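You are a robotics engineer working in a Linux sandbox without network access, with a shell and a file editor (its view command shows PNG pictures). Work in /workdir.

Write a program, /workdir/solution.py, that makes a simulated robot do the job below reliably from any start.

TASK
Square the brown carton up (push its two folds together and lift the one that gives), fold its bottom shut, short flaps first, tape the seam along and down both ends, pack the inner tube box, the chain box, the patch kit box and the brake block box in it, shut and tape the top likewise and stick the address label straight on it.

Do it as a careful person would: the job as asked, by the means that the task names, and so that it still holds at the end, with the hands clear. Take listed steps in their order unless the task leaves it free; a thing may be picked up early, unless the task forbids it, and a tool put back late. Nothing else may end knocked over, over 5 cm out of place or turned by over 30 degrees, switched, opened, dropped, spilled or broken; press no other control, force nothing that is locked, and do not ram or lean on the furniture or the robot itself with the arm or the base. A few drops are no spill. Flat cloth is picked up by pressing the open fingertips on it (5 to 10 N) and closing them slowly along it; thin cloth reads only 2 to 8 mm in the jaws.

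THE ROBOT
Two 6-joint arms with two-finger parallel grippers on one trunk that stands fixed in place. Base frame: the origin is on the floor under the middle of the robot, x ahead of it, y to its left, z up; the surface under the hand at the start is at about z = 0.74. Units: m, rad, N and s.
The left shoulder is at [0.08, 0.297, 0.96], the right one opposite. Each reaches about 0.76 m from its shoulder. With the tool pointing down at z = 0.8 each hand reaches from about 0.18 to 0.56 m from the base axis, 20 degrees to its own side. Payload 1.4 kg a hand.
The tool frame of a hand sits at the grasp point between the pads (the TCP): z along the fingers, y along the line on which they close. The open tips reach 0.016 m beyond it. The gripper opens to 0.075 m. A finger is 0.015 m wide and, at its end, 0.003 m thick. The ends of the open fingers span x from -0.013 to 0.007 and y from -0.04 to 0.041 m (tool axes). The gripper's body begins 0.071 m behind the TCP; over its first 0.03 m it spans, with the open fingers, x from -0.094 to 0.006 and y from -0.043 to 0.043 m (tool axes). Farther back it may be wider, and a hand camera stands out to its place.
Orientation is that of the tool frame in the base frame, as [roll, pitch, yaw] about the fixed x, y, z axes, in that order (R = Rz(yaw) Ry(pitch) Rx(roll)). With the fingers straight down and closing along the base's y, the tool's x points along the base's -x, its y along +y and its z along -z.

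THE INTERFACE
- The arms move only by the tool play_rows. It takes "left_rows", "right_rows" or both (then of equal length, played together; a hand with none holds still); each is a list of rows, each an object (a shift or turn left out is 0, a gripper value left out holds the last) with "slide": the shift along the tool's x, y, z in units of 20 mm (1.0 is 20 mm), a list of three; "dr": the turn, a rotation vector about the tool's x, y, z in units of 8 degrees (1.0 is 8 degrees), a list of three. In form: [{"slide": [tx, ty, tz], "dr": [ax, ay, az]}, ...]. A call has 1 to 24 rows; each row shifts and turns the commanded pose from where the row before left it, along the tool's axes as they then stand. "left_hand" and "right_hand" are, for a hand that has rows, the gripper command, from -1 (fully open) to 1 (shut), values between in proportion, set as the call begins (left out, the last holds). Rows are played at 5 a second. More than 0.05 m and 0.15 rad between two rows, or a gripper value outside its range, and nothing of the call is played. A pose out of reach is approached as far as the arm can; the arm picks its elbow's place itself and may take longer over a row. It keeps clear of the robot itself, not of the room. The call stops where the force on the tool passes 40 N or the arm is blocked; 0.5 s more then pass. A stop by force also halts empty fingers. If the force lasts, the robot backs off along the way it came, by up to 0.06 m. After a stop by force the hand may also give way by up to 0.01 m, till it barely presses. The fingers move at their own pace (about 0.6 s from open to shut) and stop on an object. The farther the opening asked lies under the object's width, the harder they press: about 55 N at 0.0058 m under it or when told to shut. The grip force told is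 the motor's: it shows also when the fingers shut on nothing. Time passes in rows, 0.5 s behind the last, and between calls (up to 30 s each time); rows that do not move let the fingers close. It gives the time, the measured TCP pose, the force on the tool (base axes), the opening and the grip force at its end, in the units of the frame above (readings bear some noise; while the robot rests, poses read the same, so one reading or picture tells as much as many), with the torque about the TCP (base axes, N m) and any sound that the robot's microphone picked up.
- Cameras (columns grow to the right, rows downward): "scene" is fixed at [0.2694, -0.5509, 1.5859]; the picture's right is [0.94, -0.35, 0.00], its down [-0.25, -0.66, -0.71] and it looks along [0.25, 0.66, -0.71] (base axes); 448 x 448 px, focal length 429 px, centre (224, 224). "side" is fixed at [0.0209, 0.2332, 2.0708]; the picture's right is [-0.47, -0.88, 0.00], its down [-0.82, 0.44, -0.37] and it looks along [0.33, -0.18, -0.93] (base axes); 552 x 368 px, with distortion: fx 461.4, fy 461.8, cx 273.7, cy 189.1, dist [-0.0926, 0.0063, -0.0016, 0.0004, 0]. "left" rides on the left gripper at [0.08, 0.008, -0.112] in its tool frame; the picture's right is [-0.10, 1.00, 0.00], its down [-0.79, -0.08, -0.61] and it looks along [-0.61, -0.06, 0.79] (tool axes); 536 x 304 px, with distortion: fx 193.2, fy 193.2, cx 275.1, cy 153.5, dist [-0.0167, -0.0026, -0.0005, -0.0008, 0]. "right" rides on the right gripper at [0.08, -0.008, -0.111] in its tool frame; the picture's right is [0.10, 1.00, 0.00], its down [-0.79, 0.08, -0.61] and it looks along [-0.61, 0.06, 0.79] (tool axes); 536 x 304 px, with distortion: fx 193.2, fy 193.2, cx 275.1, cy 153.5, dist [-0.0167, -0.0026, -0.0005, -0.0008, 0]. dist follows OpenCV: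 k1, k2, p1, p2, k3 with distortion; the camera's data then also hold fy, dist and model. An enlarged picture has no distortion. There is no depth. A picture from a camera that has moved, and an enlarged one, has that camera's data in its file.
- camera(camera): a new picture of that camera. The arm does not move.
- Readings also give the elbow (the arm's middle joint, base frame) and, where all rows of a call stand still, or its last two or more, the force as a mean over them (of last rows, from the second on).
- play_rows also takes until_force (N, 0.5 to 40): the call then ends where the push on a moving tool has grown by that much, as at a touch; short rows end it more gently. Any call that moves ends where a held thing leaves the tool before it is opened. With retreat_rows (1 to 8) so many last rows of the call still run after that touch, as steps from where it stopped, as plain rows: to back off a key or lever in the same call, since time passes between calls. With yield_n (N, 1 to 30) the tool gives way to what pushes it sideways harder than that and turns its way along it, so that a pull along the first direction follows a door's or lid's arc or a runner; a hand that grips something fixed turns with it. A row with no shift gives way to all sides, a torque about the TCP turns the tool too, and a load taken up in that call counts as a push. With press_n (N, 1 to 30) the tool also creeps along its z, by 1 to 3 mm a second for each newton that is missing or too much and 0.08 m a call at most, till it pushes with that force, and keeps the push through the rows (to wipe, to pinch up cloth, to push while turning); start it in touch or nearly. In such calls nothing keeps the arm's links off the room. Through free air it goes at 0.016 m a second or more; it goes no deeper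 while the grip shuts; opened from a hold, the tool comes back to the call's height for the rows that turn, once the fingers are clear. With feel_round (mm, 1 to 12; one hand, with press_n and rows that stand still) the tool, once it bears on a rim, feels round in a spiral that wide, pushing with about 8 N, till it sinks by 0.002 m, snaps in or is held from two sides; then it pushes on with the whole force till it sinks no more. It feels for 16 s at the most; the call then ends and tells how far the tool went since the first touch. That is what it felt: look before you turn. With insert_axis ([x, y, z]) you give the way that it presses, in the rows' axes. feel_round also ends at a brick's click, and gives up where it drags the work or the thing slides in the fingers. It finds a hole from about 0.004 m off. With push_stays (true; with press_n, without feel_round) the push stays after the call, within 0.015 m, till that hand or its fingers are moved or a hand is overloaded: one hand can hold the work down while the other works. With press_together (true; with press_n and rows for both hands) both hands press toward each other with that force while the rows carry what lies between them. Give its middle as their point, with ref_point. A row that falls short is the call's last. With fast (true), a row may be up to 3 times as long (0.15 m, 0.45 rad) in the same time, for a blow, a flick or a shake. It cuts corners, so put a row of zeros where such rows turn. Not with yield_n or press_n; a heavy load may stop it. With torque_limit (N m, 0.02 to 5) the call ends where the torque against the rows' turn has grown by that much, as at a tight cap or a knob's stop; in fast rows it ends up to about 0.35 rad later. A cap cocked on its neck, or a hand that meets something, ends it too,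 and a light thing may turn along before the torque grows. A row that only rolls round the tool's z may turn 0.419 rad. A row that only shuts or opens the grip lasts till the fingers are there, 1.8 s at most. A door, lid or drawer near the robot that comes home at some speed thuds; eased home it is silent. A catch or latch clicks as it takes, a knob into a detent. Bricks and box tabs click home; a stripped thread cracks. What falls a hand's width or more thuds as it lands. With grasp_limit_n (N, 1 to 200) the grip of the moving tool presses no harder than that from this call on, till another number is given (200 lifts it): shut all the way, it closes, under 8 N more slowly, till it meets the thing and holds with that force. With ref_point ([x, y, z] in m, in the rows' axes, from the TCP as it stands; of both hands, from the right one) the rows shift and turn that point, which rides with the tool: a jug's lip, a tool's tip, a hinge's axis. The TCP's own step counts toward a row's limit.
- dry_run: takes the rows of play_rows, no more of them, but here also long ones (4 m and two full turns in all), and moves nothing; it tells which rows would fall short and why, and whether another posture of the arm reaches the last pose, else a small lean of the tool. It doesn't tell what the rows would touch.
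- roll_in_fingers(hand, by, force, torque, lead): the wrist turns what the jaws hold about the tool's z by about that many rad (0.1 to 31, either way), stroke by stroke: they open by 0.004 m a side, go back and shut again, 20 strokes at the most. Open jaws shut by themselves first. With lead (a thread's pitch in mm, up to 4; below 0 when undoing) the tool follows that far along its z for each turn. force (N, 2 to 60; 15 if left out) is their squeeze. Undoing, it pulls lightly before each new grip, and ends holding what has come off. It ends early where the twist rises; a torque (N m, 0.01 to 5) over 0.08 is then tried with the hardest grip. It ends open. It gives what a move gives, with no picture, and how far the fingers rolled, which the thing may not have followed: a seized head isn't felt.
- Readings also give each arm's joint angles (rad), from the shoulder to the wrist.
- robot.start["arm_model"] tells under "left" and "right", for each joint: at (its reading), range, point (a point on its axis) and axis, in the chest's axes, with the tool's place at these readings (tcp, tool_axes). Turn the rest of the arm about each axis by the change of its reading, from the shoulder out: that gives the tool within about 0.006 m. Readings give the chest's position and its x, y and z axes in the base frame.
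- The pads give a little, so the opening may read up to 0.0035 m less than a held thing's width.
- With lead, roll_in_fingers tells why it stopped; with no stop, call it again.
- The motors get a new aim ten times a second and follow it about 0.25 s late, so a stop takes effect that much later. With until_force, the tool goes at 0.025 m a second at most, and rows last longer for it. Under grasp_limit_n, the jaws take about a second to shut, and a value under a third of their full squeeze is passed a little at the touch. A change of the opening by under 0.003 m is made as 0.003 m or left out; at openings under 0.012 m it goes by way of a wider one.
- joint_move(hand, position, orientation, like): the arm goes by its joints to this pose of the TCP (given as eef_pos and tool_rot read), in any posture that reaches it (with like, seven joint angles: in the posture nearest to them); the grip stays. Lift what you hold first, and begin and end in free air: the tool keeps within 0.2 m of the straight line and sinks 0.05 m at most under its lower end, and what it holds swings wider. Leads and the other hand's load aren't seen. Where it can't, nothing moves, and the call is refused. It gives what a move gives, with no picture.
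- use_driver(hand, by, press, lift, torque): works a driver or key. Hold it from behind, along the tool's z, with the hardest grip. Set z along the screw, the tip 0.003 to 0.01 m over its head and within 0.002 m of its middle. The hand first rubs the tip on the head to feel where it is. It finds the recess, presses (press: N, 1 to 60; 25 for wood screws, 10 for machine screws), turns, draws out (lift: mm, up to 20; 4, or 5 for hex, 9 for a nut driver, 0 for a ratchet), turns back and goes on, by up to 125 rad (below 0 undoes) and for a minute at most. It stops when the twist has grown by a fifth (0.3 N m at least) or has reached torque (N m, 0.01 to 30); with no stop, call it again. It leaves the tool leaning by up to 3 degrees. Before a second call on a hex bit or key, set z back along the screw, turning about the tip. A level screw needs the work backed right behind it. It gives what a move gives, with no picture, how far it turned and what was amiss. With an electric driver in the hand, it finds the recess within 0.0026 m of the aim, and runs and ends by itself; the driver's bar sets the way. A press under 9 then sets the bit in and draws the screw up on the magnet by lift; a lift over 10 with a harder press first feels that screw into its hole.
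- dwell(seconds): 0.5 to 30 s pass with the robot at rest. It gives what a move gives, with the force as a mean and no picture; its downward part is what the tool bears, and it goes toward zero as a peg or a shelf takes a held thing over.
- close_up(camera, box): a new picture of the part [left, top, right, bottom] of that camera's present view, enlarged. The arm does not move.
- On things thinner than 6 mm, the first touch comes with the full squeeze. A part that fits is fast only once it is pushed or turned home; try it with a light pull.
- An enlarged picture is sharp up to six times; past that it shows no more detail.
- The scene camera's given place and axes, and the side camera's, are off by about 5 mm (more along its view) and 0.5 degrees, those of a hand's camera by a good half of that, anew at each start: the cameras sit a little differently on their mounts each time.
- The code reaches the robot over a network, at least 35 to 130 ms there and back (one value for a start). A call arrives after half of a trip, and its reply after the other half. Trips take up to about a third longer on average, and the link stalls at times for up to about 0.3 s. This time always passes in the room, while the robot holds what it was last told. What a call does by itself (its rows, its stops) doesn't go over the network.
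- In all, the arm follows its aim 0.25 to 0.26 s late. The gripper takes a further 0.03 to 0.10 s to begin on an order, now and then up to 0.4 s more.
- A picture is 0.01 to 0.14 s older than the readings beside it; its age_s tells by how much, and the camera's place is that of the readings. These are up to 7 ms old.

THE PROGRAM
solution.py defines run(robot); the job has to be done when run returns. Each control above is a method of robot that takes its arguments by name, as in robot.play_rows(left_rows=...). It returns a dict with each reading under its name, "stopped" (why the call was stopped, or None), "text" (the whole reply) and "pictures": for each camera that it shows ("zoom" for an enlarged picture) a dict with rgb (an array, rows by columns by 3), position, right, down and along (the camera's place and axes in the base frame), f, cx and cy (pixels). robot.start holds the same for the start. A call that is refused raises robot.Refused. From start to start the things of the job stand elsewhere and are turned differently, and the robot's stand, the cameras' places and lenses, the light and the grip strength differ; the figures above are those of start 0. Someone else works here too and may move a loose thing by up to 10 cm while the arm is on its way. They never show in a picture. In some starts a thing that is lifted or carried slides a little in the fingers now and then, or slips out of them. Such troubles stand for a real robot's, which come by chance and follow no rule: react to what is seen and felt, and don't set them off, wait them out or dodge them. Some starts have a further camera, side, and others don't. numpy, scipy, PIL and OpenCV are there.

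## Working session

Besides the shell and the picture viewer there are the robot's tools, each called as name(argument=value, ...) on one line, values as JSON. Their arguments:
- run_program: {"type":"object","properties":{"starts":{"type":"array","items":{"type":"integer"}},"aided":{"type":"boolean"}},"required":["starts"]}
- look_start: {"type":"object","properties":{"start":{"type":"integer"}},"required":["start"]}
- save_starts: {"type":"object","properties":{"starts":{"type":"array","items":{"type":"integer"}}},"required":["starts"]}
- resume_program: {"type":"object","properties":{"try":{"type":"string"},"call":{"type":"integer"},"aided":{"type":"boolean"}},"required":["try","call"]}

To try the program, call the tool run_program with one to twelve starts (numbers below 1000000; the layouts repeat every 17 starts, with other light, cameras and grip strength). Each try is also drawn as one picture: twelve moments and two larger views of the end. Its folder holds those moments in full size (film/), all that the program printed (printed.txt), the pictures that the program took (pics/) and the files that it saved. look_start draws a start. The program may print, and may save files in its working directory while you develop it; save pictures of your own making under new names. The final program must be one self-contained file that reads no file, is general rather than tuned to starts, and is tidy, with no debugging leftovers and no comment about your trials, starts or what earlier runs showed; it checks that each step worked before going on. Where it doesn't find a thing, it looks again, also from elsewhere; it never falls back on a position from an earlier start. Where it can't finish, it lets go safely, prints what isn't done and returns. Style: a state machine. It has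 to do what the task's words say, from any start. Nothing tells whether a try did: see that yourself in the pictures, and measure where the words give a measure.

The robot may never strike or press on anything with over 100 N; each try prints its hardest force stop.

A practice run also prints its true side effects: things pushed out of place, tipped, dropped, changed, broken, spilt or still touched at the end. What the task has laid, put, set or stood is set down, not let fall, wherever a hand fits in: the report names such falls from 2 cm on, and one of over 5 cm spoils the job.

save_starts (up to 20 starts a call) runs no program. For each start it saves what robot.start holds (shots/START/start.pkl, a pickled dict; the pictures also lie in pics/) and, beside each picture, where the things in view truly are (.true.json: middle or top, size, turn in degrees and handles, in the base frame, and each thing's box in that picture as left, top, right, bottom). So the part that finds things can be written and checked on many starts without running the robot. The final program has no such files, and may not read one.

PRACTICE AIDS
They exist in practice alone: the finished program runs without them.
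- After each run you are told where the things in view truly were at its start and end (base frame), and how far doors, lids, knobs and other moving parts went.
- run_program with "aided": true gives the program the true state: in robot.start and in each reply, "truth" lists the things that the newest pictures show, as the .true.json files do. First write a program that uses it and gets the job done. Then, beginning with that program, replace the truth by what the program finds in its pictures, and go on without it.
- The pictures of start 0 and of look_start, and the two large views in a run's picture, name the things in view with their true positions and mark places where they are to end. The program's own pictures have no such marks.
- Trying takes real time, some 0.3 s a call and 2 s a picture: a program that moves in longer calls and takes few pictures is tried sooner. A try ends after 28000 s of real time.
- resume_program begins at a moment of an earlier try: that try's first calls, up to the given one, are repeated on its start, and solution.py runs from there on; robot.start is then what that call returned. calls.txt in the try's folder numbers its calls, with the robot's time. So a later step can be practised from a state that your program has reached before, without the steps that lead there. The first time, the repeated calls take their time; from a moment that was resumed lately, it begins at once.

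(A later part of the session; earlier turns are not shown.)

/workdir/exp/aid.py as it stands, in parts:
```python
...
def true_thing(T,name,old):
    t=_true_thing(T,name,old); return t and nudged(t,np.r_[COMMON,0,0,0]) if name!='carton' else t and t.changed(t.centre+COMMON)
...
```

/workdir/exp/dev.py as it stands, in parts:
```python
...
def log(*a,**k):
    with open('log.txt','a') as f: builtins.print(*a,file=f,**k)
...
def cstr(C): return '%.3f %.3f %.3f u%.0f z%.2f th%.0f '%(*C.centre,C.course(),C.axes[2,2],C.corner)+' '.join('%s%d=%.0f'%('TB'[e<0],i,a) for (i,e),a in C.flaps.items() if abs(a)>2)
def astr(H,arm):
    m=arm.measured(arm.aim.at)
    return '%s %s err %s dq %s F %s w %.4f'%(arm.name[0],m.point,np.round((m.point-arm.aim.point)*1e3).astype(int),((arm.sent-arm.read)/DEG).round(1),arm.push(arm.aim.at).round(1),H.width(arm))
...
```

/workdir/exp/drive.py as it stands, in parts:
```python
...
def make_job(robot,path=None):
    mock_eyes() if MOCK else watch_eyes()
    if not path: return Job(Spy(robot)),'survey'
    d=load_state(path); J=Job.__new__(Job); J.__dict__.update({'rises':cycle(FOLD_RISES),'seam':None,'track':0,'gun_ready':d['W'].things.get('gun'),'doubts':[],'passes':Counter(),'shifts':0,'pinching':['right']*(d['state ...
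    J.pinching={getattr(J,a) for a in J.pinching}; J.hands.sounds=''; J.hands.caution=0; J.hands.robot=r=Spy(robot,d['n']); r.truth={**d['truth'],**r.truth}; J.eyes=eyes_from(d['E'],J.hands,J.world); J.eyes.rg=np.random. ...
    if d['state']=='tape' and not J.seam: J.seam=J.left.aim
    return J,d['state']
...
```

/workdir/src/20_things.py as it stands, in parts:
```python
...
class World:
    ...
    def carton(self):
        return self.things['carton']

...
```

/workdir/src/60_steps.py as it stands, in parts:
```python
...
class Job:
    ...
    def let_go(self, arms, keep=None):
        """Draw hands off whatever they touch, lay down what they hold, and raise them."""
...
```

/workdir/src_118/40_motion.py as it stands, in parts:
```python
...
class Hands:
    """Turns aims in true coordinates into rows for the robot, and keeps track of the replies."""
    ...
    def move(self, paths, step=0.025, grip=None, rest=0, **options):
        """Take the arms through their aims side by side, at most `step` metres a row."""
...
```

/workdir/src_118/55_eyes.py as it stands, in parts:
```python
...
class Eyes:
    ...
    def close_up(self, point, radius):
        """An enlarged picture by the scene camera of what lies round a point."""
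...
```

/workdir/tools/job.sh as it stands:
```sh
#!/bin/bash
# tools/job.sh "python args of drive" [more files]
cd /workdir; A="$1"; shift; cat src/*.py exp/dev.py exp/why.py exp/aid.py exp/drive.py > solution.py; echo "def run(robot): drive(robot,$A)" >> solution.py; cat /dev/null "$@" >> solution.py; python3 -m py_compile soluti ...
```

View /workdir/view/a.png

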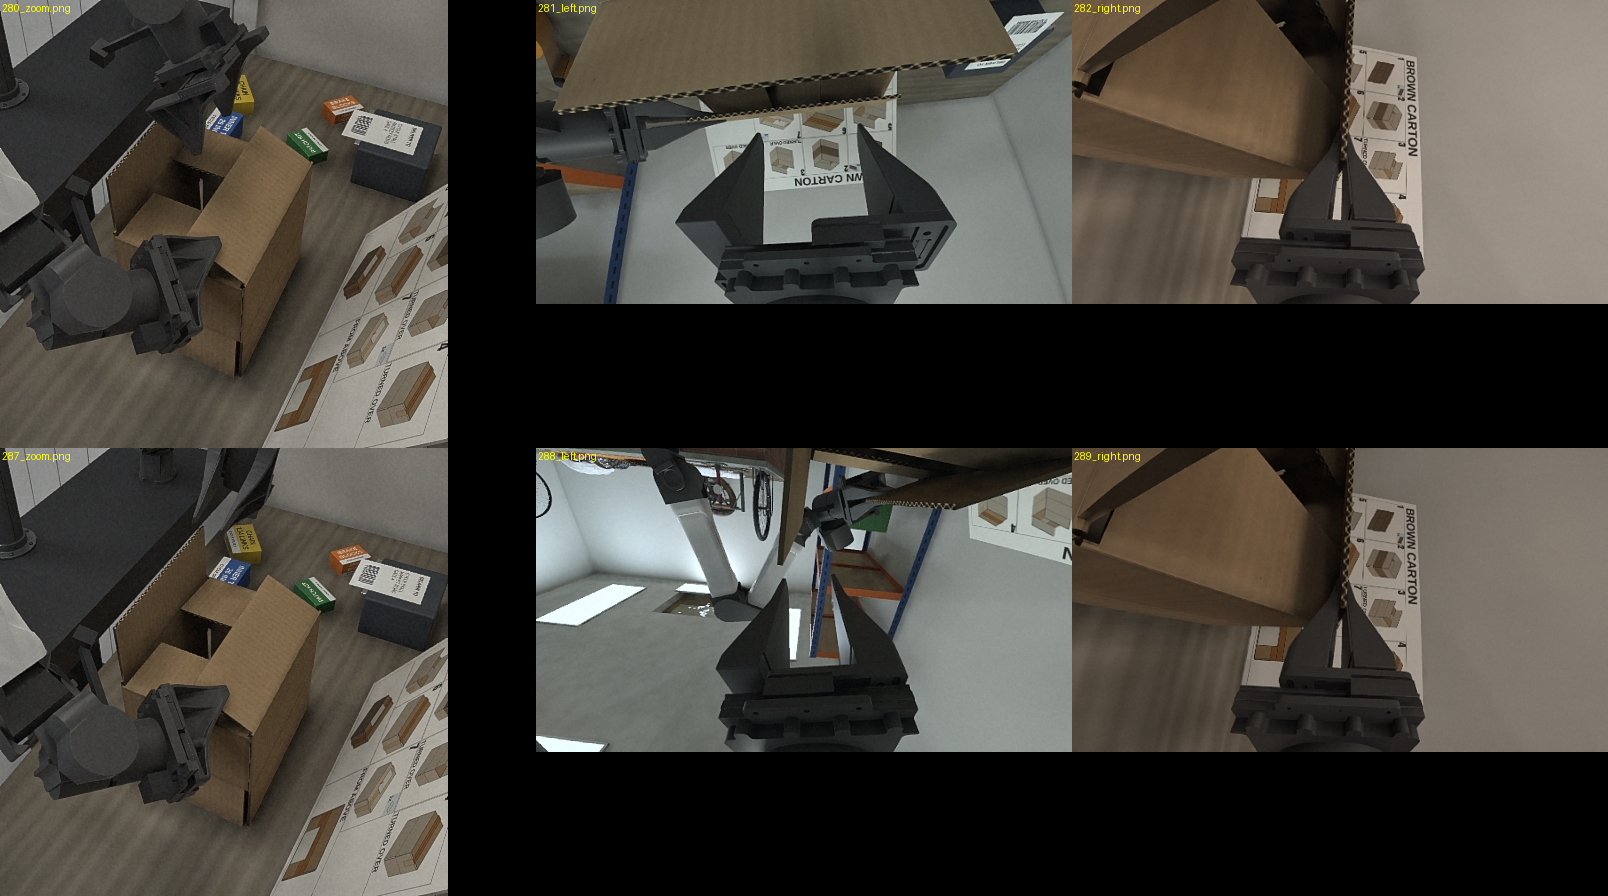

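```bash
cd /workdir; cat exp/drive.py; sed -n 1,181p src/40_motion.py
```

```text
def save_job(J,state):
    if MOCK: return
    r=J.hands.robot; J.hands.robot=None; keep={k:v for k,v in J.__dict__.items() if k not in('rises','hands','left','right','world','eyes')}; keep['held']={a.name:h for a,h in J.held.items()}; keep['pinching']=[a.name for a in J.pinching]
    pickle.dump(plain(dict(n=r.n,truth=r.truth,state=state,H=J.hands,W=J.world,E=eyes_state(J.eyes),J=keep)),open('state%d.pkl'%r.n,'wb')); J.hands.robot=r
def make_job(robot,path=None):
    mock_eyes() if MOCK else watch_eyes()
    if not path: return Job(Spy(robot)),'survey'
    d=load_state(path); J=Job.__new__(Job); J.__dict__.update({'rises':cycle(FOLD_RISES),'seam':None,'track':0,'gun_ready':d['W'].things.get('gun'),'doubts':[],'passes':Counter(),'shifts':0,'pinching':['right']*(d['state']=='hold_seam' and d['H'].right.opening<.001),**d['J']}); J.hands,J.world=d['H'],d['W']; J.left,J.right=J.hands.arms; J.held={getattr(J,a):h for a,h in J.held.items()}
    J.pinching={getattr(J,a) for a in J.pinching}; J.hands.sounds=''; J.hands.caution=0; J.hands.robot=r=Spy(robot,d['n']); r.truth={**d['truth'],**r.truth}; J.eyes=eyes_from(d['E'],J.hands,J.world); J.eyes.rg=np.random.default_rng(0)
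    if d['state']=='tape' and not J.seam: J.seam=J.left.aim
    return J,d['state']
def drive(robot,path=None,until=None,count=199,state=None,hybrid=False,troubles=6,trace=False):
    global HYBRID; HYBRID=hybrid
    J,st=make_job(robot,path); state=getattr(J,state or st); visits=Counter(); left=[troubles]; roll=Job.roll; feel=Hands.feel_ahead
    if trace: trace_moves(J,trace)
    def _roll(s,places,*a):
        r=roll(s,places,*a)
        if MOCK: return vec(places[-1][0]+.012*(places[-1][3]==2.5),0,places[-1][1])
        log('   roll #%d'%s.hands.robot.n,np.round(places[-1],3),(r*1e3).round()); return r
    def _feel(s,*a):
        if MOCK: return .016
        r=feel(s,*a); log('   felt %.1f'%(r*1e3)); return r
    Job.roll=_roll; Hands.feel_ahead=_feel; init=Trouble.__init__
    def _print(text):
        log('PRINT',text); MOCK or builtins.print(text[:150]); e=sys.exc_info()[1]
        if not isinstance(e,Trouble): return
        log('TROUBLE',e,'#%d'%J.hands.robot.n,[f.name+':%d'%f.lineno for f in traceback.extract_tb(e.__traceback__)[1:]]); left[0]-=1
        if 'posture' in str(e): log(*[w[:200] for w in WHY[-2:]],sep='\n')
        elif not MOCK: log(*[astr(J.hands,a) for a in J.hands.arms],sep='\n')
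    globals()['print']=_print
    while state and count and left[0]>=0:
        key=state,len(J.taped),len(J.unpacked); visits[key]+=1
        if visits[key]>TRIES: state=J.finish
        log('=== #%d %s t=%.0f cpu=%.0f'%(J.hands.robot.n,state.__name__,J.hands.reply['time_s'],time.process_time()),cstr(J.world.carton) if MOCK and J.world.things else ''); count-=1; WHY.clear()
        try: state=J.attempt(state)
        except Exception:
            log(traceback.format_exc()); raise
        save_job(J,state and state.__name__)
        if state and state.__name__==until: break
    log('=== end #%d'%J.hands.robot.n)
    return J

def trace_moves(J,name):
    move=Hands.move
    def _move(H,paths,step=.025,grip=None,rest=0,**o):
        if sys._getframe(1).f_code.co_name in('travel','settle','grip') or not paths: return move(H,paths,step,grip,rest,**o)
        paths={a:p if isinstance(p,list) else [p] for a,p in paths.items()}
        for i in range(max(map(len,paths.values()))):
            move(H,{a:p[min(i,len(p)-1)] for a,p in paths.items()},step,grip,rest,**o); J.eyes.close_up(J.world.carton.centre,.25); c=true_thing(H.robot.now,'carton',J.world.carton)
            log(' >%d'%H.robot.n,cstr(c),'tilt %.1f'%(c.axes[2,0]/DEG),'' if c.upper_end() else flat_frame(c).centre[:2],*['\n        '+astr(H,a) for a in paths if a.aim.force.any()])
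    Hands.move=_move
# ---------------------------------------------------------------- motion

def shifted(aim, shift, force=ZERO):
    return aim._replace(point=aim.point + shift, force=force)


def blend(a, b, part):
    """The aim that lies this part of the way from a to b, with b's tool point going straight."""
    start = a.point + a.axes @ (b.at - a.at)
    return Aim(start + (b.point - start) * part, a.axes @ rotation(rotation_vector(a.axes.T @ b.axes) * part),
               b.at, a.force + (b.force - a.force) * part)


class Hands:
    """Turns aims in true coordinates into rows for the robot, and keeps track of the replies."""

    def __init__(self, robot):
        self.robot = robot
        self.left, self.right = self.arms = Arm('left'), Arm('right')
        self.reply, self.sounds = None, ''
        self.caution = 0.0      # how much farther than usual the arms keep apart, after the robot has objected
        self.note(robot.start)
        for arm in self.arms:
            self.restart(arm)

    def other(self, arm):
        return self.right if arm is self.left else self.left

    def note(self, reply):
        self.reply = reply
        self.sounds += reply['text'].partition('heard:')[2].partition('\n')[0]
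        for arm in self.arms:
            axes = Rotation.from_euler('xyz', reply[arm.name + '_tool_rot']).as_matrix()
            arm.read = arm.joints(np.array(reply[arm.name + '_eef_pos']), axes)

    def listen(self):
        """What has been heard since this was last asked."""
        sounds, self.sounds = self.sounds, ''
        return sounds

    def width(self, arm):
        return self.reply[arm.name + '_gripper_width']

    def bites(self, arm):
        """Whether something keeps the jaws wider than they were told to be."""
        return self.width(arm) > arm.opening + 0.001

    @staticmethod
    def restart(arm):
        """Take the measured pose as the commanded one, as the robot does after a stop."""
        arm.sent = arm.wanted = arm.read
        arm.aim = arm.measured()
        arm.lead, arm.trim = np.zeros(6), np.zeros(6)

    def hold_still(self, *arms):
        """Command the poses that arms have come to, since after a fault the last command is not known."""
        for arm in arms:
            with suppress(self.robot.Refused):
                self.note(self.robot.joint_move(hand=arm.name, position=list(self.reply[arm.name + '_eef_pos']),
                                                orientation=list(self.reply[arm.name + '_tool_rot'])))
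            self.restart(arm)

    @staticmethod
    def row(arm, aim):
        """The row that takes an arm on to the next aim."""
        wanted = arm.command_for(aim)
        arm.trim = arm.trim * np.exp(-np.abs(wanted + arm.trim - arm.wanted).max() / 0.5)
        wanted = wanted + arm.trim
        arm.lead = np.clip(arm.lead + 5 * (wanted - arm.wanted), -LEAD, LEAD)
        sent = np.clip(wanted + arm.lead, LOWER + 0.01, UPPER - 0.01)
        old, new = arm.chain(arm.sent), arm.chain(sent)
        arm.aim, arm.wanted, arm.sent = aim, wanted, sent
        return {'slide': ((new.position - old.position) @ old.axes / 0.02).tolist(),
                'dr': (rotation_vector(old.axes.T @ new.axes) / (8 * DEG)).tolist()}

    def play(self, ways, options):
        """Play a row for each aim, in one call; tell what went wrong, if anything."""
        rows = {arm.name + '_rows': [self.row(arm, aim) for aim in way] for arm, way in ways.items()}
        try:
            self.note(self.robot.play_rows(**rows, **options))
        except self.robot.Refused as refusal:
            return str(refusal)
        return self.reply['stopped'] or ' '.join(line for line in self.reply['text'].splitlines() if 'out of reach' in line)

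    def move(self, paths, step=0.025, grip=None, rest=0, **options):
        """Take the arms through their aims side by side, at most `step` metres a row."""
        grip = grip or {}
        paths = {arm: path if isinstance(path, list) else [path] for arm, path in paths.items()}
        paths = {**{arm: [arm.aim] for arm in grip}, **paths}
        ways = {arm: [arm.aim] for arm in paths}
        for i in range(max(map(len, paths.values()))):
            goals = {arm: path[min(i, len(path) - 1)] for arm, path in paths.items()}
            count = 1
            for arm, goal in goals.items():
                old = arm.chain(arm.command_for(ways[arm][-1]) if i else arm.sent)
                new = arm.chain(arm.command_for(goal) + (0 if i else arm.trim + arm.lead))
                angle = norm(rotation_vector(old.axes.T @ new.axes))
                count = max(count, int(np.ceil(max(norm(new.position - old.position) / step,
                                                   angle / min(0.085, 7 * step)))))
            for arm, goal in goals.items():
                ways[arm] += [blend(ways[arm][-1], goal, k / count) for k in range(1, count + 1)]
        ways = {arm: way[1:] + way[-1:] * rest for arm, way in ways.items()}
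        for arm, opening in grip.items():
            arm.opening = opening
            options[arm.name + '_hand'] = float(np.clip(1 - 2 * opening / OPEN, -1, 1))
        for first in range(0, max(map(len, ways.values())), 24):
            fault = self.play({arm: way[first:first + 24] for arm, way in ways.items()}, options)
            if fault and 'this posture; short by 0.0 m' in fault:     # the tool has only been leant a little
                aims = {arm: arm.aim for arm in ways}
                self.hold_still(*ways)
                fault = self.play({arm: [blend(arm.aim, aim, 0.5), aim] for arm, aim in aims.items()}, {})
            if fault:
                self.caution += 0.012 * ('other arm' in fault)
                self.hold_still(*self.arms)
                raise (Slip if 'left the tool' in fault else Trouble)(f'a move was cut short: {fault}')

    def settle(self, *arms, within=0.0015, tries=3):
        """Trim away what friction has left between the aim and the tool, except along its push."""
        for _ in range(tries):
            unsettled = []
            for arm in arms:
                q = arm.solve(arm.aim)
                levers = arm.levers(q, arm.aim.at)
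                error = q - arm.true_joints(arm.read) + SAG * (levers @ arm.aim.force + arm.load_torque(q))
                if arm.aim.force.any():
                    along = levers @ arm.aim.force
                    error -= along / STIFFNESS * (along @ error) / (along @ (along / STIFFNESS))
                if norm(error @ levers) > within or np.abs(error).max() > 10 * within:
                    arm.trim = arm.trim + 0.8 * np.clip(error, -0.04, 0.04)
                    unsettled.append(arm)
            if not unsettled:
                return
            self.move({arm: arm.aim for arm in unsettled})

    def grip(self, arm, opening, force=200):
        """Open or shut the jaws where they are, and give the width that they come to."""
        self.move({}, grip={arm: opening}, rest=3 if force == 200 else 7, grasp_limit_n=force)
        return self.width(arm)

    def feel_table(self, aims):
        """Set shut fingertips on the table; give, for each hand, by how much its height reads too great."""
        def lowest(aim):
            return (aim.point + (TIP_CORNERS - aim.at) @ aim.axes.T)[:, 2].min() - TABLE

        aims = {arm: shifted(aim, -lowest(aim) * UP) for arm, aim in aims.items()}
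        self.move({arm: [shifted(aim, 0.006 * UP), shifted(aim, -0.003 * UP, -3 * UP), shifted(aim, -0.002 * UP, -UP)]
                   for arm, aim in aims.items()}, step=0.008)
        return {arm: lowest(arm.measured()) for arm in aims}

    def feel_ahead(self, arm, direction, reach, step):
        """Creep along a direction until the tool stays two steps behind its aim; give how far it got."""
        start = arm.aim
        for way in np.arange(2 * step, reach + step / 2, step):
            self.move({arm: shifted(start, way * direction)})
            reached = (arm.measured(start.at).point - start.point) @ direction
            if way - reached > 2 * step:
                break
        return reached

    def spheres_of_other(self, arm):
        other = self.other(arm)
        sweep = sweep_of(other, other.true_joints(other.read), other.sent)
        return sweep._replace(radii=sweep.radii + self.caution)

    def travel(self, arm, goal, blocks, opening=None, rest=0):
        """Take one arm through free air to an aim; the jaws narrow before it sets out, or widen when it is there."""
        if opening is not None and opening < arm.opening:
            self.grip(arm, opening)
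        q, path = arm.solve(arm.aim), []
        if room_of(arm, arm.solve(goal), arm.command_for(goal), [], self.spheres_of_other(arm)) < -0.008:
            raise Trouble(f'the {arm.name} arm would run into the robot')
        for stop in find_route(arm, q, arm.solve(goal), blocks, self.spheres_of_other(arm)):
            count = int(np.ceil(np.abs(stop - q).max() / 0.17 + 1e-9))
            path += [arm.aim_of(q + (stop - q) * k / count) for k in range(1, count + 1)]
            q = stop
        if norm(arm.command_for(goal) - arm.command_for(arm.aim)) > 1e-4:
            self.move({arm: path[:-1] + [goal]}, step=0.04, rest=rest)
        if opening is not None and opening > arm.opening:
            self.grip(arm, opening)
```

```bash
cd /workdir; cat src/30_plan.py; source tools/f.sh; f 118_start129 346 440 170 | head -30
```

```text
# ---------------------------------------------------------------- posture planning

def clearance(centres, radii, blocks, others=None):
    """The least gap, less each block's margin, from a stack of sphere sets to blocks and other spheres."""
    least = np.full(centres.shape[:-2], 1.0)
    flat = centres.reshape(-1, 3).astype(np.float32)
    for block in blocks:
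        outside = np.abs((flat - np.float32(block.centre)) @ np.float32(block.axes)) - np.float32(block.half)
        x, y, z = outside.T
        gap = np.sqrt(np.maximum(x, 0) ** 2 + np.maximum(y, 0) ** 2 + np.maximum(z, 0) ** 2)
        gap += np.minimum(np.maximum(np.maximum(x, y), z), 0)
        least = np.minimum(least, (gap.reshape(centres.shape[:-1]) - radii).min(-1) - block.margin)
    if others is not None:
        places, sizes = np.float32(others[0]), np.float32(others[1])
        square = dot(flat, flat)[:, None] - 2 * flat @ places.T + dot(places, places)
        gap = (np.sqrt(np.maximum(square, 0)) - sizes).min(-1)
        least = np.minimum(least, (gap.reshape(centres.shape[:-1]) - radii).min(-1))
    return least


def room_of(arm, q, command, blocks, others, opening=None):
    """An arm's clearance as it truly stands, and as the robot reckons it from its commands."""
    true, radii = arm.spheres(q, opening)
    told = arm.spheres(command, opening)[0] - arm.shift
    return np.minimum(clearance(true, radii, blocks, others and (others.true, others.radii + 0.01)),
                      clearance(told, radii, TRUNK, others and (others.told, others.radii + 0.015)))


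def all_attitudes():
    """Tool frames spread over every direction from straight down to a little over level."""
    frames = []
    for lean in range(0, 106, 15):
        count = max(1, round(24 * np.sin(lean * DEG)))
        toward, roll = grid(np.arange(count) * 360 / count, np.arange(0, 360, 20))
        frames.append(turn(UP, toward) @ turn(LEFT, -lean) @ turn(UP, roll) @ DOWN)
    return np.concatenate(frames)


ATTITUDES = all_attitudes()
STEEP = ATTITUDES[ATTITUDES[:, 2, 2] < -0.85]
TIGHT = 50.0    # a plan that costs this much leaves no room for error, and is only taken for want of a better one
UNFIT = 5000.0  # one that costs this much breaks a joint stop or runs into something

Sweep = namedtuple('Sweep', 'true told radii')
Stage = namedtuple('Stage', 'aims blocks cost others', defaults=(0.0, None))
Stage.__doc__ = 'One waypoint: a stack of aims to choose from, the obstacles then, and a cost for each aim.'


def touch_aims(point, direction, attitudes=ATTITUDES, force=0.0):
    """Aims that put the leading corner of the shut fingertips on a point, pushing along a direction."""
    corner = TIP_CORNERS[np.argmax(direction @ attitudes @ TIP_CORNERS.T, -1)]
    return Aim(point, attitudes, corner, force * direction)


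def placed(aims, frame):
    """Aims that are given in a thing's own frame, in the base frame."""
    return Aim(frame.centre + aims.point @ frame.axes.T, frame.axes @ aims.axes, aims.at, aims.force @ frame.axes.T)


def carried(aim, old, new):
    """An aim that has gone along with a thing from its old pose to its new one."""
    return placed(Aim((aim.point - old.centre) @ old.axes, old.axes.T @ aim.axes, aim.at, aim.force @ old.axes), new)


def pick(aims, index):
    count = max(len(aims.axes) if aims.axes.ndim == 3 else 1, len(np.atleast_2d(aims.point)))
    return Aim(*(np.broadcast_to(part, (count,) + shape)[index]
                 for part, shape in zip(aims, ((3,), (3, 3), (3,), (3,)))))


def stack(aims):
    return Aim(*map(np.array, zip(*aims)))


def sweep_of(arm, q, command, opening=None):
    (true, radii), (told, _) = arm.spheres(q, opening), arm.spheres(command, opening)
    return Sweep(true.reshape(-1, 3), told.reshape(-1, 3) - arm.shift, np.resize(radii, true.size // 3))


def swept(arm, aims, opening=None):
    """The spheres of an arm at all these aims together."""
    return sweep_of(arm, arm.solve(stack(aims)), arm.command_for(stack(aims)), opening)


def posture_costs(arm, stage, opening=None):
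    """The joints for each aim of a stage, and a cost that grows near stops and obstacles."""
    q, command = np.atleast_2d(arm.solve(stage.aims), arm.command_for(stage.aims))
    slack = joint_slack(command)
    cost = 15 * np.maximum(0.3 - slack, 0) ** 2 + TIGHT * (slack < 0.03) + UNFIT * (slack < 0) + stage.cost
    worth = np.argsort(cost)[:max(20, np.sum(cost < UNFIT))]
    gap = np.full(len(q), -0.05)
    gap[worth] = room_of(arm, q[worth], command[worth], stage.blocks, stage.others, opening)
    return q, cost + 4000 * np.maximum(0.015 - gap, 0) ** 2 + TIGHT * (gap < 0) + UNFIT * (gap < -0.006)


def way_cost(arm, aims, blocks, opening=None, others=None):
    costs = posture_costs(arm, Stage(stack(aims), blocks, 0, others), opening)[1]
    return costs.max() + costs.mean()


def choose(arm, stages, opening=None, rigid=False):
    """The cheapest smooth run of aims, one from each stage (if rigid, the same one), and its cost."""
    solved = [posture_costs(arm, stage, opening) for stage in stages]
    if rigid:
        costs = np.array(np.broadcast_arrays(*(cost for _, cost in solved)))
        total = costs.max(0) + costs.mean(0)
        return [pick(stage.aims, total.argmin()) for stage in stages], total.min()
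    kept = [np.argsort(cost)[:400] for _, cost in solved]
    total, came_from = solved[0][1][kept[0]], []
    for i in range(1, len(stages)):
        before, after = solved[i - 1][0][kept[i - 1]], solved[i][0][kept[i]]
        change = dot(before, before)[:, None] - 2 * before @ after.T + dot(after, after)
        options = total[:, None] + 3 * change + 6 * change ** 2
        came_from.append(options.argmin(0))
        total = options.min(0) + solved[i][1][kept[i]]
    route = [total.argmin()]
    for links in came_from[::-1]:
        route.insert(0, links[route[0]])
    return [pick(stage.aims, keep[i]) for stage, keep, i in zip(stages, kept, route)], total.min()


def cheapest(plans):
    return min(plans, key=lambda pair: pair[1])


def best_of(plans, what):
    """The cheapest of some (plan, cost) pairs, provided that it can be carried out."""
    plan, cost = cheapest(plans)
    if cost >= UNFIT:
        raise Trouble(f'no posture serves to {what}')
    return plan


def search(options, rate, enough, most=30):
    """Rate (option, cost) pairs further, cheapest first, until one adds little enough; give the best pair."""
    best = (None, np.inf)
    for option, cost in sorted(options, key=lambda pair: pair[1])[:most]:
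        if best[1] <= cost + enough or best[0] and cost >= UNFIT:
            break
        plan, more = rate(option)
        best = cheapest([best, (plan, cost + more)])
    return best


def find_route(arm, start, goal, blocks, others):
    """Joint vectors that lead through free air from one posture to another, as far from things as they can."""
    def room(q):
        return room_of(arm, q, q - arm.offset, blocks, others)

    def length(a, b):
        return norm((b - a) * LEVERS)

    def free(a, b, count=13):
        """Whether the straight way in joint space keeps its distance; less will do near an end that has less."""
        a, b = np.broadcast_arrays(a, b)
        part, span = np.linspace(0, 1, count), length(a, b)[..., None]
        gaps = room(a[..., None, :] + (b - a)[..., None, :] * part[:, None])
        needed = [np.maximum(gap + 0.06 * away, np.minimum(gap + 0.3 * away, 0.004)) - 0.002
                  for gap, away in ((gaps[..., :1], span * part), (gaps[..., -1:], span * (1 - part)))]
        return np.all(gaps >= np.minimum(distance, np.minimum(*needed)), -1)

    def routes(spread):
        yield [goal]
        stops = start + (goal - start) * random.beta(0.6, 0.6, (500, 1)) + random.normal(0, spread, (500, 6)) / LEVERS
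        stops = stops[(joint_slack(arm.reading_for(stops)) > 0.1) & (length(stops, arm.solve(arm.aim_of(stops))) < 1e-6)]
        stops = stops[(room(stops) > distance + 0.008) & (stops[:, 1:4].sum(1) > 0.3)][:150]
        stops = stops[np.argsort(length(start, stops) + length(stops, goal))]
        firsts, lasts = free(start, stops), free(stops, goal)
        yield from ([stop, goal] for stop in stops[firsts & lasts])
        seconds = stops[lasts][:25]
        for first in stops[firsts][:12]:
            yield from ([first, second, goal] for second in seconds[free(first, seconds)][:3])

    random = np.random.default_rng(0)
    for distance, spread in [*product((0.026, 0.012), (0.03, 0.07, 0.14)), (0.012, 0.22)]:
        for route in routes(spread):
            if all(free(a, b, 3 + int(length(a, b) / 0.003)) for a, b in zip([start] + route, route)):
                return route
    raise Trouble(f'the {arm.name} arm has no free way')


TROUBLE the jaws missed a flap #346 ['fold_long_flaps:2471', 'pinch:2452']
l [ 0.332 -0.007  0.979] err [ 2 -2  2] dq [-0.2 -0.2 -0.   1.2  0.4  0.7] F [-0.1 -2.2 -1.8] w 0.0000
r [ 0.425 -0.212  0.946] err [ 0 -1  0] dq [ 0.1  0.2  0.2 -0.9  0.5 -0.1] F [0.3 1.3 0.4] w 0.0026
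=== #346 take_stock t=694 cpu=146 
#373 take_stock carton 0.405 -0.138 0.871 u78 z-1.00 th89 T0=-7 B0=84 B1=35 | off 52 lslr 18.11/0.57 5s -2 -3 -1 yaw+0.2 th-1 T0+5 B0-38 T2+3 <<<<12
#373 take_stock gun [ 0.354 -0.551  0.769] 12 | off 16 lslr 6.30/0.30 1s  
#373 take_stock inner tube box [0.257 0.175 0.761] -85 | off 9 lslr 2.38/0.00 0s -2 +4 +0 yaw+3.9 <<<<10
#373 take_stock chain box [0.229 0.313 0.755] -56 | off 3 lslr 2.96/0.19 0s -5 +5 +0 yaw-1.1 <<<<8
#373 take_stock patch kit box [0.402 0.233 0.752] -36 | off 313 lslr 3.59/0.22 0s -3 +4 +0 yaw+1.0 
#373 take_stock brake block box [0.423 0.362 0.755] -130 | off 9 lslr 2.96/0.43 0s -6 +9 +0 yaw-0.1 <<<<11
=== #373 fold_short_flaps t=772 cpu=157 
#383 fold_short_flaps carton 0.405 -0.138 0.871 u78 z-1.00 th89 B0=84 B1=35 T3=3 | off 2 slr 6.77/0.24 1s -2 -1 -1 yaw+0.1 th-2 B0-39 B2+4 <<<<12
#389 confirm carton 0.405 -0.138 0.871 u78 z-1.00 th89 B0=84 B1=35 B2=103 | off 7 slr 6.10/0.42 1s -2 -5 -1 yaw+0.2 th+0 B0-21 T2+4 B2-4 B3+3 
#399 confirm carton 0.404 -0.138 0.871 u78 z-1.00 th89 T0=-3 B0=103 B1=35 B2=106 | off 1 slr 8.13/0.14 0s -3 -5 -1 yaw+0.2 th+0 B0-7 T2+5 B2-16 B3+4 
=== #399 fold_long_flaps t=828 cpu=163 
#406 pinch carton 0.404 -0.138 0.871 u78 z-1.00 th89 T0=-4 B0=103 B1=35 B2=106 | off 5 slr 7.54/0.13 1s +1 -5 -1 yaw+1.1 th-2 B0-6 T2+4 B2-23 
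#414 fold_long_flaps carton 0.404 -0.138 0.872 u78 z-1.00 th88 T0=-5 B1=65 | off 4 slr 5.28/0.18 1s -2 -4 -2 yaw+0.0 th-2 B1-4 T2+5 B3+9 <<<<9
#421 pinch carton 0.404 -0.138 0.873 u79 z-1.00 th88 T0=-5 B1=65 | off 3 slr 3.33/0.11 1s -1 -3 -2 yaw+0.6 th-1 T2+4 
#430 fold_long_flaps carton 0.403 -0.137 0.872 u79 z-1.00 th89 T0=-6 B1=65 B3=29 | off 4 slr 3.87/0.12 1s -2 -2 -2 yaw+0.3 th-0 B3+3 
=== #430 hold_seam t=871 cpu=167 
```

```bash
cd /workdir; cat > exp/x_trace.py <<'EOF'
def run(robot):
    J,st=make_job(robot,PATH); move=Hands.move
    try: getattr(J,st)()
    except Trouble as e: log('T',e)
    def _move(H,paths,step=.025,grip=None,rest=0,**o):
        who=sys._getframe(1).f_code.co_name
        paths={a:p if isinstance(p,list) else [p] for a,p in paths.items()}
        n=max(map(len,paths.values())) if paths else 1
        for i in range(0,n,2):
            move(H,{a:p[min(i,len(p)-1):i+2] for a,p in paths.items()},step,grip,rest,**o); J.eyes.close_up(J.world.carton.centre,.25); c=true_thing(H.robot.now,'carton',J.world.carton)
            log(' >%d'%H.robot.n,who,cstr(c),*['\n        '+astr(H,a) for a in paths or grip])
    Hands.move=_move
    J.let_go(J.hands.arms)
EOF
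echo "PATH='/workdir/runs/118_start129/state233.pkl'" > /tmp/p.py; tools/job.sh None /tmp/p.py exp/x_trace.py
```

```text
(no output)
```

resume_program(try="118_start129", call=233, aided=true)

```text
start 129: the program ran to its end; ended at 531 s after 68 calls; force stops 0; side effects: none; picture: runs/122_start129/film.png
truly, at the start (base frame, m): brown carton middle [0.288, -0.08, 0.742], turned -76.0 degrees; inner tube box middle [0.262, 0.168, 0.761], turned -89.0 degrees; brown carton inside top [0.245, -0.091, 0.823], turned -76.0 degrees; chain box middle [0.236, 0.305, 0.755], turned -55.0 degrees; patch kit box middle [0.407, 0.226, 0.752], turned 143.0 degrees; brake block box middle [0.432, 0.349, 0.755], turned 50.0 degrees; address label middle [0.521, 0.244, 0.815], turned -90.0 degrees; brown carton left wall middle [0.281, -0.051, 0.748], turned to 2.0 degrees (shut 90.0, open 0.0); brown carton left bottom flap middle [0.196, -0.072, 0.748], turned to 0.0 degrees (shut 90.0, open 0.0); brown carton left top flap middle [0.366, -0.029, 0.748], turned to 0.0 degrees (shut 90.0, open 0.0); brown carton front bottom flap middle [0.2, -0.102, 0.742], turned to 0.0 degrees (shut 90.0, open 0.0); brown carton front top flap middle [0.377, -0.057, 0.742], turned to 0.0 degrees (shut 90.0, open 0.0); brown carton back wall middle [0.328, -0.235, 0.751], turned to 178.0 degrees (shut 90.0, open 0.0); brown carton back bottom flap middle [0.24, -0.257, 0.751], turned to 0.0 degrees (shut 90.0, open 0.0); brown carton back top flap middle [0.417, -0.212, 0.751], turned to 0.0 degrees (shut 90.0, open 0.0); brown carton right wall middle [0.336, -0.264, 0.745], turned to 2.0 degrees (shut 90.0, open 0.0)
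truly, at the end (base frame, m): brown carton middle [0.324, -0.128, 0.871], turned -103.0 degrees; inner tube box middle [0.262, 0.168, 0.761], turned -89.0 degrees; brown carton inside top [0.404, -0.146, 0.916], turned -103.0 degrees; chain box middle [0.236, 0.305, 0.755], turned -55.0 degrees; patch kit box middle [0.407, 0.226, 0.752], turned 143.0 degrees; brake block box middle [0.432, 0.349, 0.755], turned 50.0 degrees; address label middle [0.521, 0.244, 0.815], turned -90.0 degrees; brown carton front bottom flap middle [0.343, -0.132, 0.958], turned to 28.3 degrees (shut 90.0, open 0.0); brown carton right bottom flap middle [0.388, -0.216, 0.921], turned to 86.0 degrees (shut 90.0, open 0.0); brown carton back bottom flap middle [0.461, -0.159, 0.956], turned to 34.7 degrees (shut 90.0, open 0.0); brown carton right wall middle [0.38, -0.256, 0.871], turned to 89.6 degrees (shut 90.0, open 0.0); brown carton left bottom flap middle [0.419, -0.077, 0.922], turned to 85.1 degrees (shut 90.0, open 0.0); brown carton back wall middle [0.484, -0.165, 0.871], turned to 90.4 degrees (shut 90.0, open 0.0); brown carton right top flap middle [0.379, -0.255, 0.784], turned to -0.0 degrees (shut 90.0, open 0.0); brown carton left wall middle [0.428, -0.037, 0.871], turned to 89.6 degrees (shut 90.0, open 0.0); brown carton front top flap middle [0.325, -0.128, 0.78], turned to 1.3 degrees (shut 90.0, open 0.0)
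truly, parts that move: brown carton left wall turns from 90 (shut) to 0 (open) degrees: 2 at the start, 2 to 135 on the way, 89.6 at the end; brown carton left bottom flap turns from 90 (shut) to 0 (open) degrees: 0 at the start, -6.1 to 116.1 on the way, 85.1 at the end; brown carton left top flap turns from 90 (shut) to 0 (open) degrees: 0 at the start, 0 to 0 on the way, 0 at the end; brown carton front bottom flap turns from 90 (shut) to 0 (open) degrees: 0 at the start, -2.1 to 54.4 on the way, 28.3 at the end; brown carton front top flap turns from 90 (shut) to 0 (open) degrees: 0 at the start, 0 to 3.2 on the way, 1.3 at the end; brown carton back wall turns from 90 (shut) to 0 (open) degrees: 178 at the start, 45 to 178 on the way, 90.4 at the end; brown carton back bottom flap turns from 90 (shut) to 0 (open) degrees: 0 at the start, -1.5 to 64.3 on the way, 34.7 at the end; brown carton back top flap turns from 90 (shut) to 0 (open) degrees: 0 at the start, -0.7 to 0.8 on the way, 0.6 at the end
```

```bash
cd /workdir; cat runs/122_start129/log.txt | sed -E 's/dq \[[^]]*\]//' | cut -c1-140 | head -50
```

```text
#240 pinch carton 0.399 -0.113 0.871 u90 z-1.00 th88 B0=103 T2=2 B2=103 | off 3 slr 6.59/0.12 0s -2 +0 -1 yaw+0.1 th-1 B0+3 
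#248 fold_long_flaps carton 0.392 -0.112 0.873 u89 z-1.00 th88 T0=2 B0=87 B1=64 B2=89 T3=2 | off 8 slr 4.46/0.18 1s -2 -2 -3 yaw+0.1 th-0 B3
#256 pinch carton 0.392 -0.112 0.873 u89 z-1.00 th88 B0=87 B1=64 B2=89 T3=3 | off 1 slr 3.02/0.10 1s -3 -2 -3 yaw+0.5 th+0  
#265 fold_long_flaps carton 0.391 -0.112 0.873 u89 z-1.00 th89 B0=88 B1=64 B2=89 T3=3 B3=29 | off 2 slr 3.48/0.13 1s -3 -3 -3 yaw+0.2 th+0 B
 >267 grip 0.388 -0.112 0.871 u88 z-1.00 th89 B0=87 B1=52 B2=88 T3=4 B3=29 
        r [ 0.427 -0.214  0.947] err [ 1 -1  2]  F [ 0.5  1.8 -0.4] w 0.0207
 >269 grip 0.388 -0.112 0.871 u88 z-1.00 th89 B0=86 B1=52 B2=88 T3=4 B3=29 
        r [ 0.427 -0.214  0.947] err [ 1 -1  2]  F [ 0.5  1.9 -0.5] w 0.0207
 >271 slip_off 0.392 -0.123 0.874 u84 z-1.00 th89 B0=86 B1=51 B2=88 T3=4 B3=29 
        r [ 0.425 -0.229  0.947] err [-1  0  2]  F [-3.6 -1.7 -2.9] w 0.0209
 >273 slip_off 0.392 -0.132 0.881 u83 z-1.00 th89 B0=86 B1=48 B2=88 T3=4 B3=29 
        r [ 0.425 -0.246  0.948] err [0 0 3]  F [-3.3 -1.4 -2.2] w 0.0209
 >275 slip_off 0.393 -0.142 0.884 u81 z-0.99 th89 B0=86 B1=44 B2=88 T3=4 B3=29 
        r [ 0.425 -0.264  0.948] err [ 0 -1  3]  F [-2.5  0.7 -2.5] w 0.0207
 >277 slip_off 0.397 -0.145 0.873 u76 z-1.00 th90 B0=85 B1=36 B2=86 T3=4 B3=28 
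        r [ 0.425 -0.281  0.946] err [ 0 -1  1]  F [-3.   0.7 -2.1] w 0.0207
 >279 let_go 0.397 -0.145 0.873 u76 z-1.00 th90 B0=85 B1=36 B2=86 T3=4 B3=28 
        l [ 0.373 -0.014  1.005] err [ 0  2 -2]  F [-0.8 -0.9 -0.5] w 0.0244 
        r [ 0.424 -0.28   0.947] err [-1 -1  1]  F [-1.7  1.3 -1.7] w 0.0207
 >281 travel 0.397 -0.144 0.871 u76 z-1.00 th90 B0=85 B1=36 B2=86 T3=4 B3=28 
        l [0.421 0.022 1.05 ] err [3 2 2]  F [ 0.8 -3.8 -2.5] w 0.0244
 >283 travel 0.397 -0.144 0.871 u76 z-1.00 th90 B0=85 B1=36 B2=86 T3=4 B3=28 
        l [0.441 0.074 1.086] err [1 1 0]  F [-0.2  1.2 -1.1] w 0.0244
 >285 travel 0.397 -0.145 0.871 u76 z-1.00 th90 B0=85 B1=36 B2=86 B3=28 
        l [0.437 0.141 1.123] err [2 0 1]  F [-1.4  2.4  0.1] w 0.0244
 >287 travel 0.397 -0.145 0.871 u76 z-1.00 th90 B0=85 B1=36 B2=86 B3=28 
        l [0.402 0.211 1.153] err [ 2 -1  1]  F [-3.7  3.4  2.5] w 0.0244
 >289 travel 0.397 -0.145 0.871 u75 z-1.00 th90 B0=85 B1=36 B2=86 B3=28 
        l [0.337 0.277 1.177] err [ 4 -2  1]  F [-4.2  2.1  3.5] w 0.0244
 >291 travel 0.397 -0.145 0.871 u75 z-1.00 th90 B0=85 B1=36 B2=86 B3=28 
        l [0.293 0.308 1.184] err [ 2 -1 -1]  F [-4.2  1.2  3.9] w 0.0244
 >293 travel 0.401 -0.143 0.871 u77 z-1.00 th90 B0=85 B1=35 B2=86 T3=4 B3=28 
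        r [ 0.453 -0.272  0.988] err [0 1 2]  F [-0.8 -0.5 -1.6] w 0.0207
 >295 travel 0.401 -0.143 0.871 u77 z-1.00 th90 B0=85 B1=35 B2=86 T3=4 B3=28 
        r [ 0.448 -0.268  1.041] err [-1  1  0]  F [-0.9 -0.8 -1. ] w 0.0207
 >297 travel 0.401 -0.143 0.871 u77 z-1.00 th90 B0=85 B1=35 B2=86 T3=4 B3=28 
        r [ 0.407 -0.271  1.103] err [-1  0  0]  F [-0.1 -0.4 -1. ] w 0.0207
 >299 travel 0.401 -0.143 0.871 u77 z-1.00 th90 B0=85 B1=35 B2=86 B3=28 
        r [ 0.335 -0.289  1.162] err [ 0 -2  0]  F [-1.2 -0.7  0.1] w 0.0207
 >301 travel 0.401 -0.143 0.871 u77 z-1.00 th90 B0=85 B1=35 B2=86 B3=28 
        r [ 0.289 -0.302  1.189] err [1 0 2]  F [-1.9 -1.   1. ] w 0.0207
```

```bash
cd /workdir; for r in runs/11[5-8]_*; do [ -f $r/log.txt ] || continue; echo -n "$(basename $r) "; grep -E "^#[0-9]+ (square_up|carry|fold_short_flaps|true_up|confirm) carton" $r/log.txt | head -8 | awk '{for(i=1;i<=NF;i++) if($i ~ /^th[0-9]/) {printf "%s:%s ", substr($2,1,2), substr($i,3); break}}'; echo; done
```

```text
116_start116 sq:30 sq:82 ca:82 ca:87 fo:87 co:90 co:89 co:89 
116_start117 sq:31 sq:78 ca:78 ca:78 tr:78 tr:90 fo:90 co:88 
116_start118 sq:30 sq:78 ca:78 ca:75 tr:75 tr:91 fo:91 co:89 
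116_start127 sq:29 sq:78 ca:78 ca:90 tr:90 tr:90 fo:90 co:89 
116_start130 sq:30 sq:78 ca:78 ca:77 tr:77 tr:90 fo:90 co:88 
117_start119 sq:30 sq:79 ca:79 ca:91 fo:91 co:88 co:88 co:88 
117_start120 sq:30 sq:79 ca:79 ca:86 fo:86 co:91 co:91 co:90 
117_start121 sq:30 sq:79 ca:79 ca:94 tr:94 tr:89 fo:89 co:91 
117_start122 sq:30 sq:78 ca:78 ca:93 tr:93 tr:88 fo:88 co:89 
117_start133 sq:30 sq:80 ca:80 ca:86 fo:86 co:88 co:88 co:88 
117_start147 sq:30 sq:79 ca:79 ca:76 tr:76 tr:89 fo:89 co:91 
118_start123 sq:30 sq:81 ca:81 ca:80 tr:80 tr:90 fo:90 co:88 
118_start124 sq:30 sq:79 ca:79 ca:93 tr:93 tr:89 fo:89 tr:48 
118_start126 sq:29 sq:80 ca:80 ca:70 tr:70 tr:89 fo:89 co:91 
118_start128 sq:31 sq:78 ca:78 ca:88 fo:88 co:89 co:89 co:89 
118_start129 sq:30 sq:79 ca:79 ca:92 tr:92 tr:87 tr:87 tr:89 
118_start131 sq:30 sq:81 ca:81 ca:88 tr:88 tr:91 fo:91 co:91 
118_start132 sq:21 sq:79 ca:79 ca:90 tr:90 tr:86 tr:86 tr:91 
118_start136 sq:30 sq:79 ca:79 ca:94 tr:94 tr:90 fo:90 co:88 
118_start164 sq:30 sq:79 ca:79 ca:90 tr:90 tr:89 fo:89 co:88 
```

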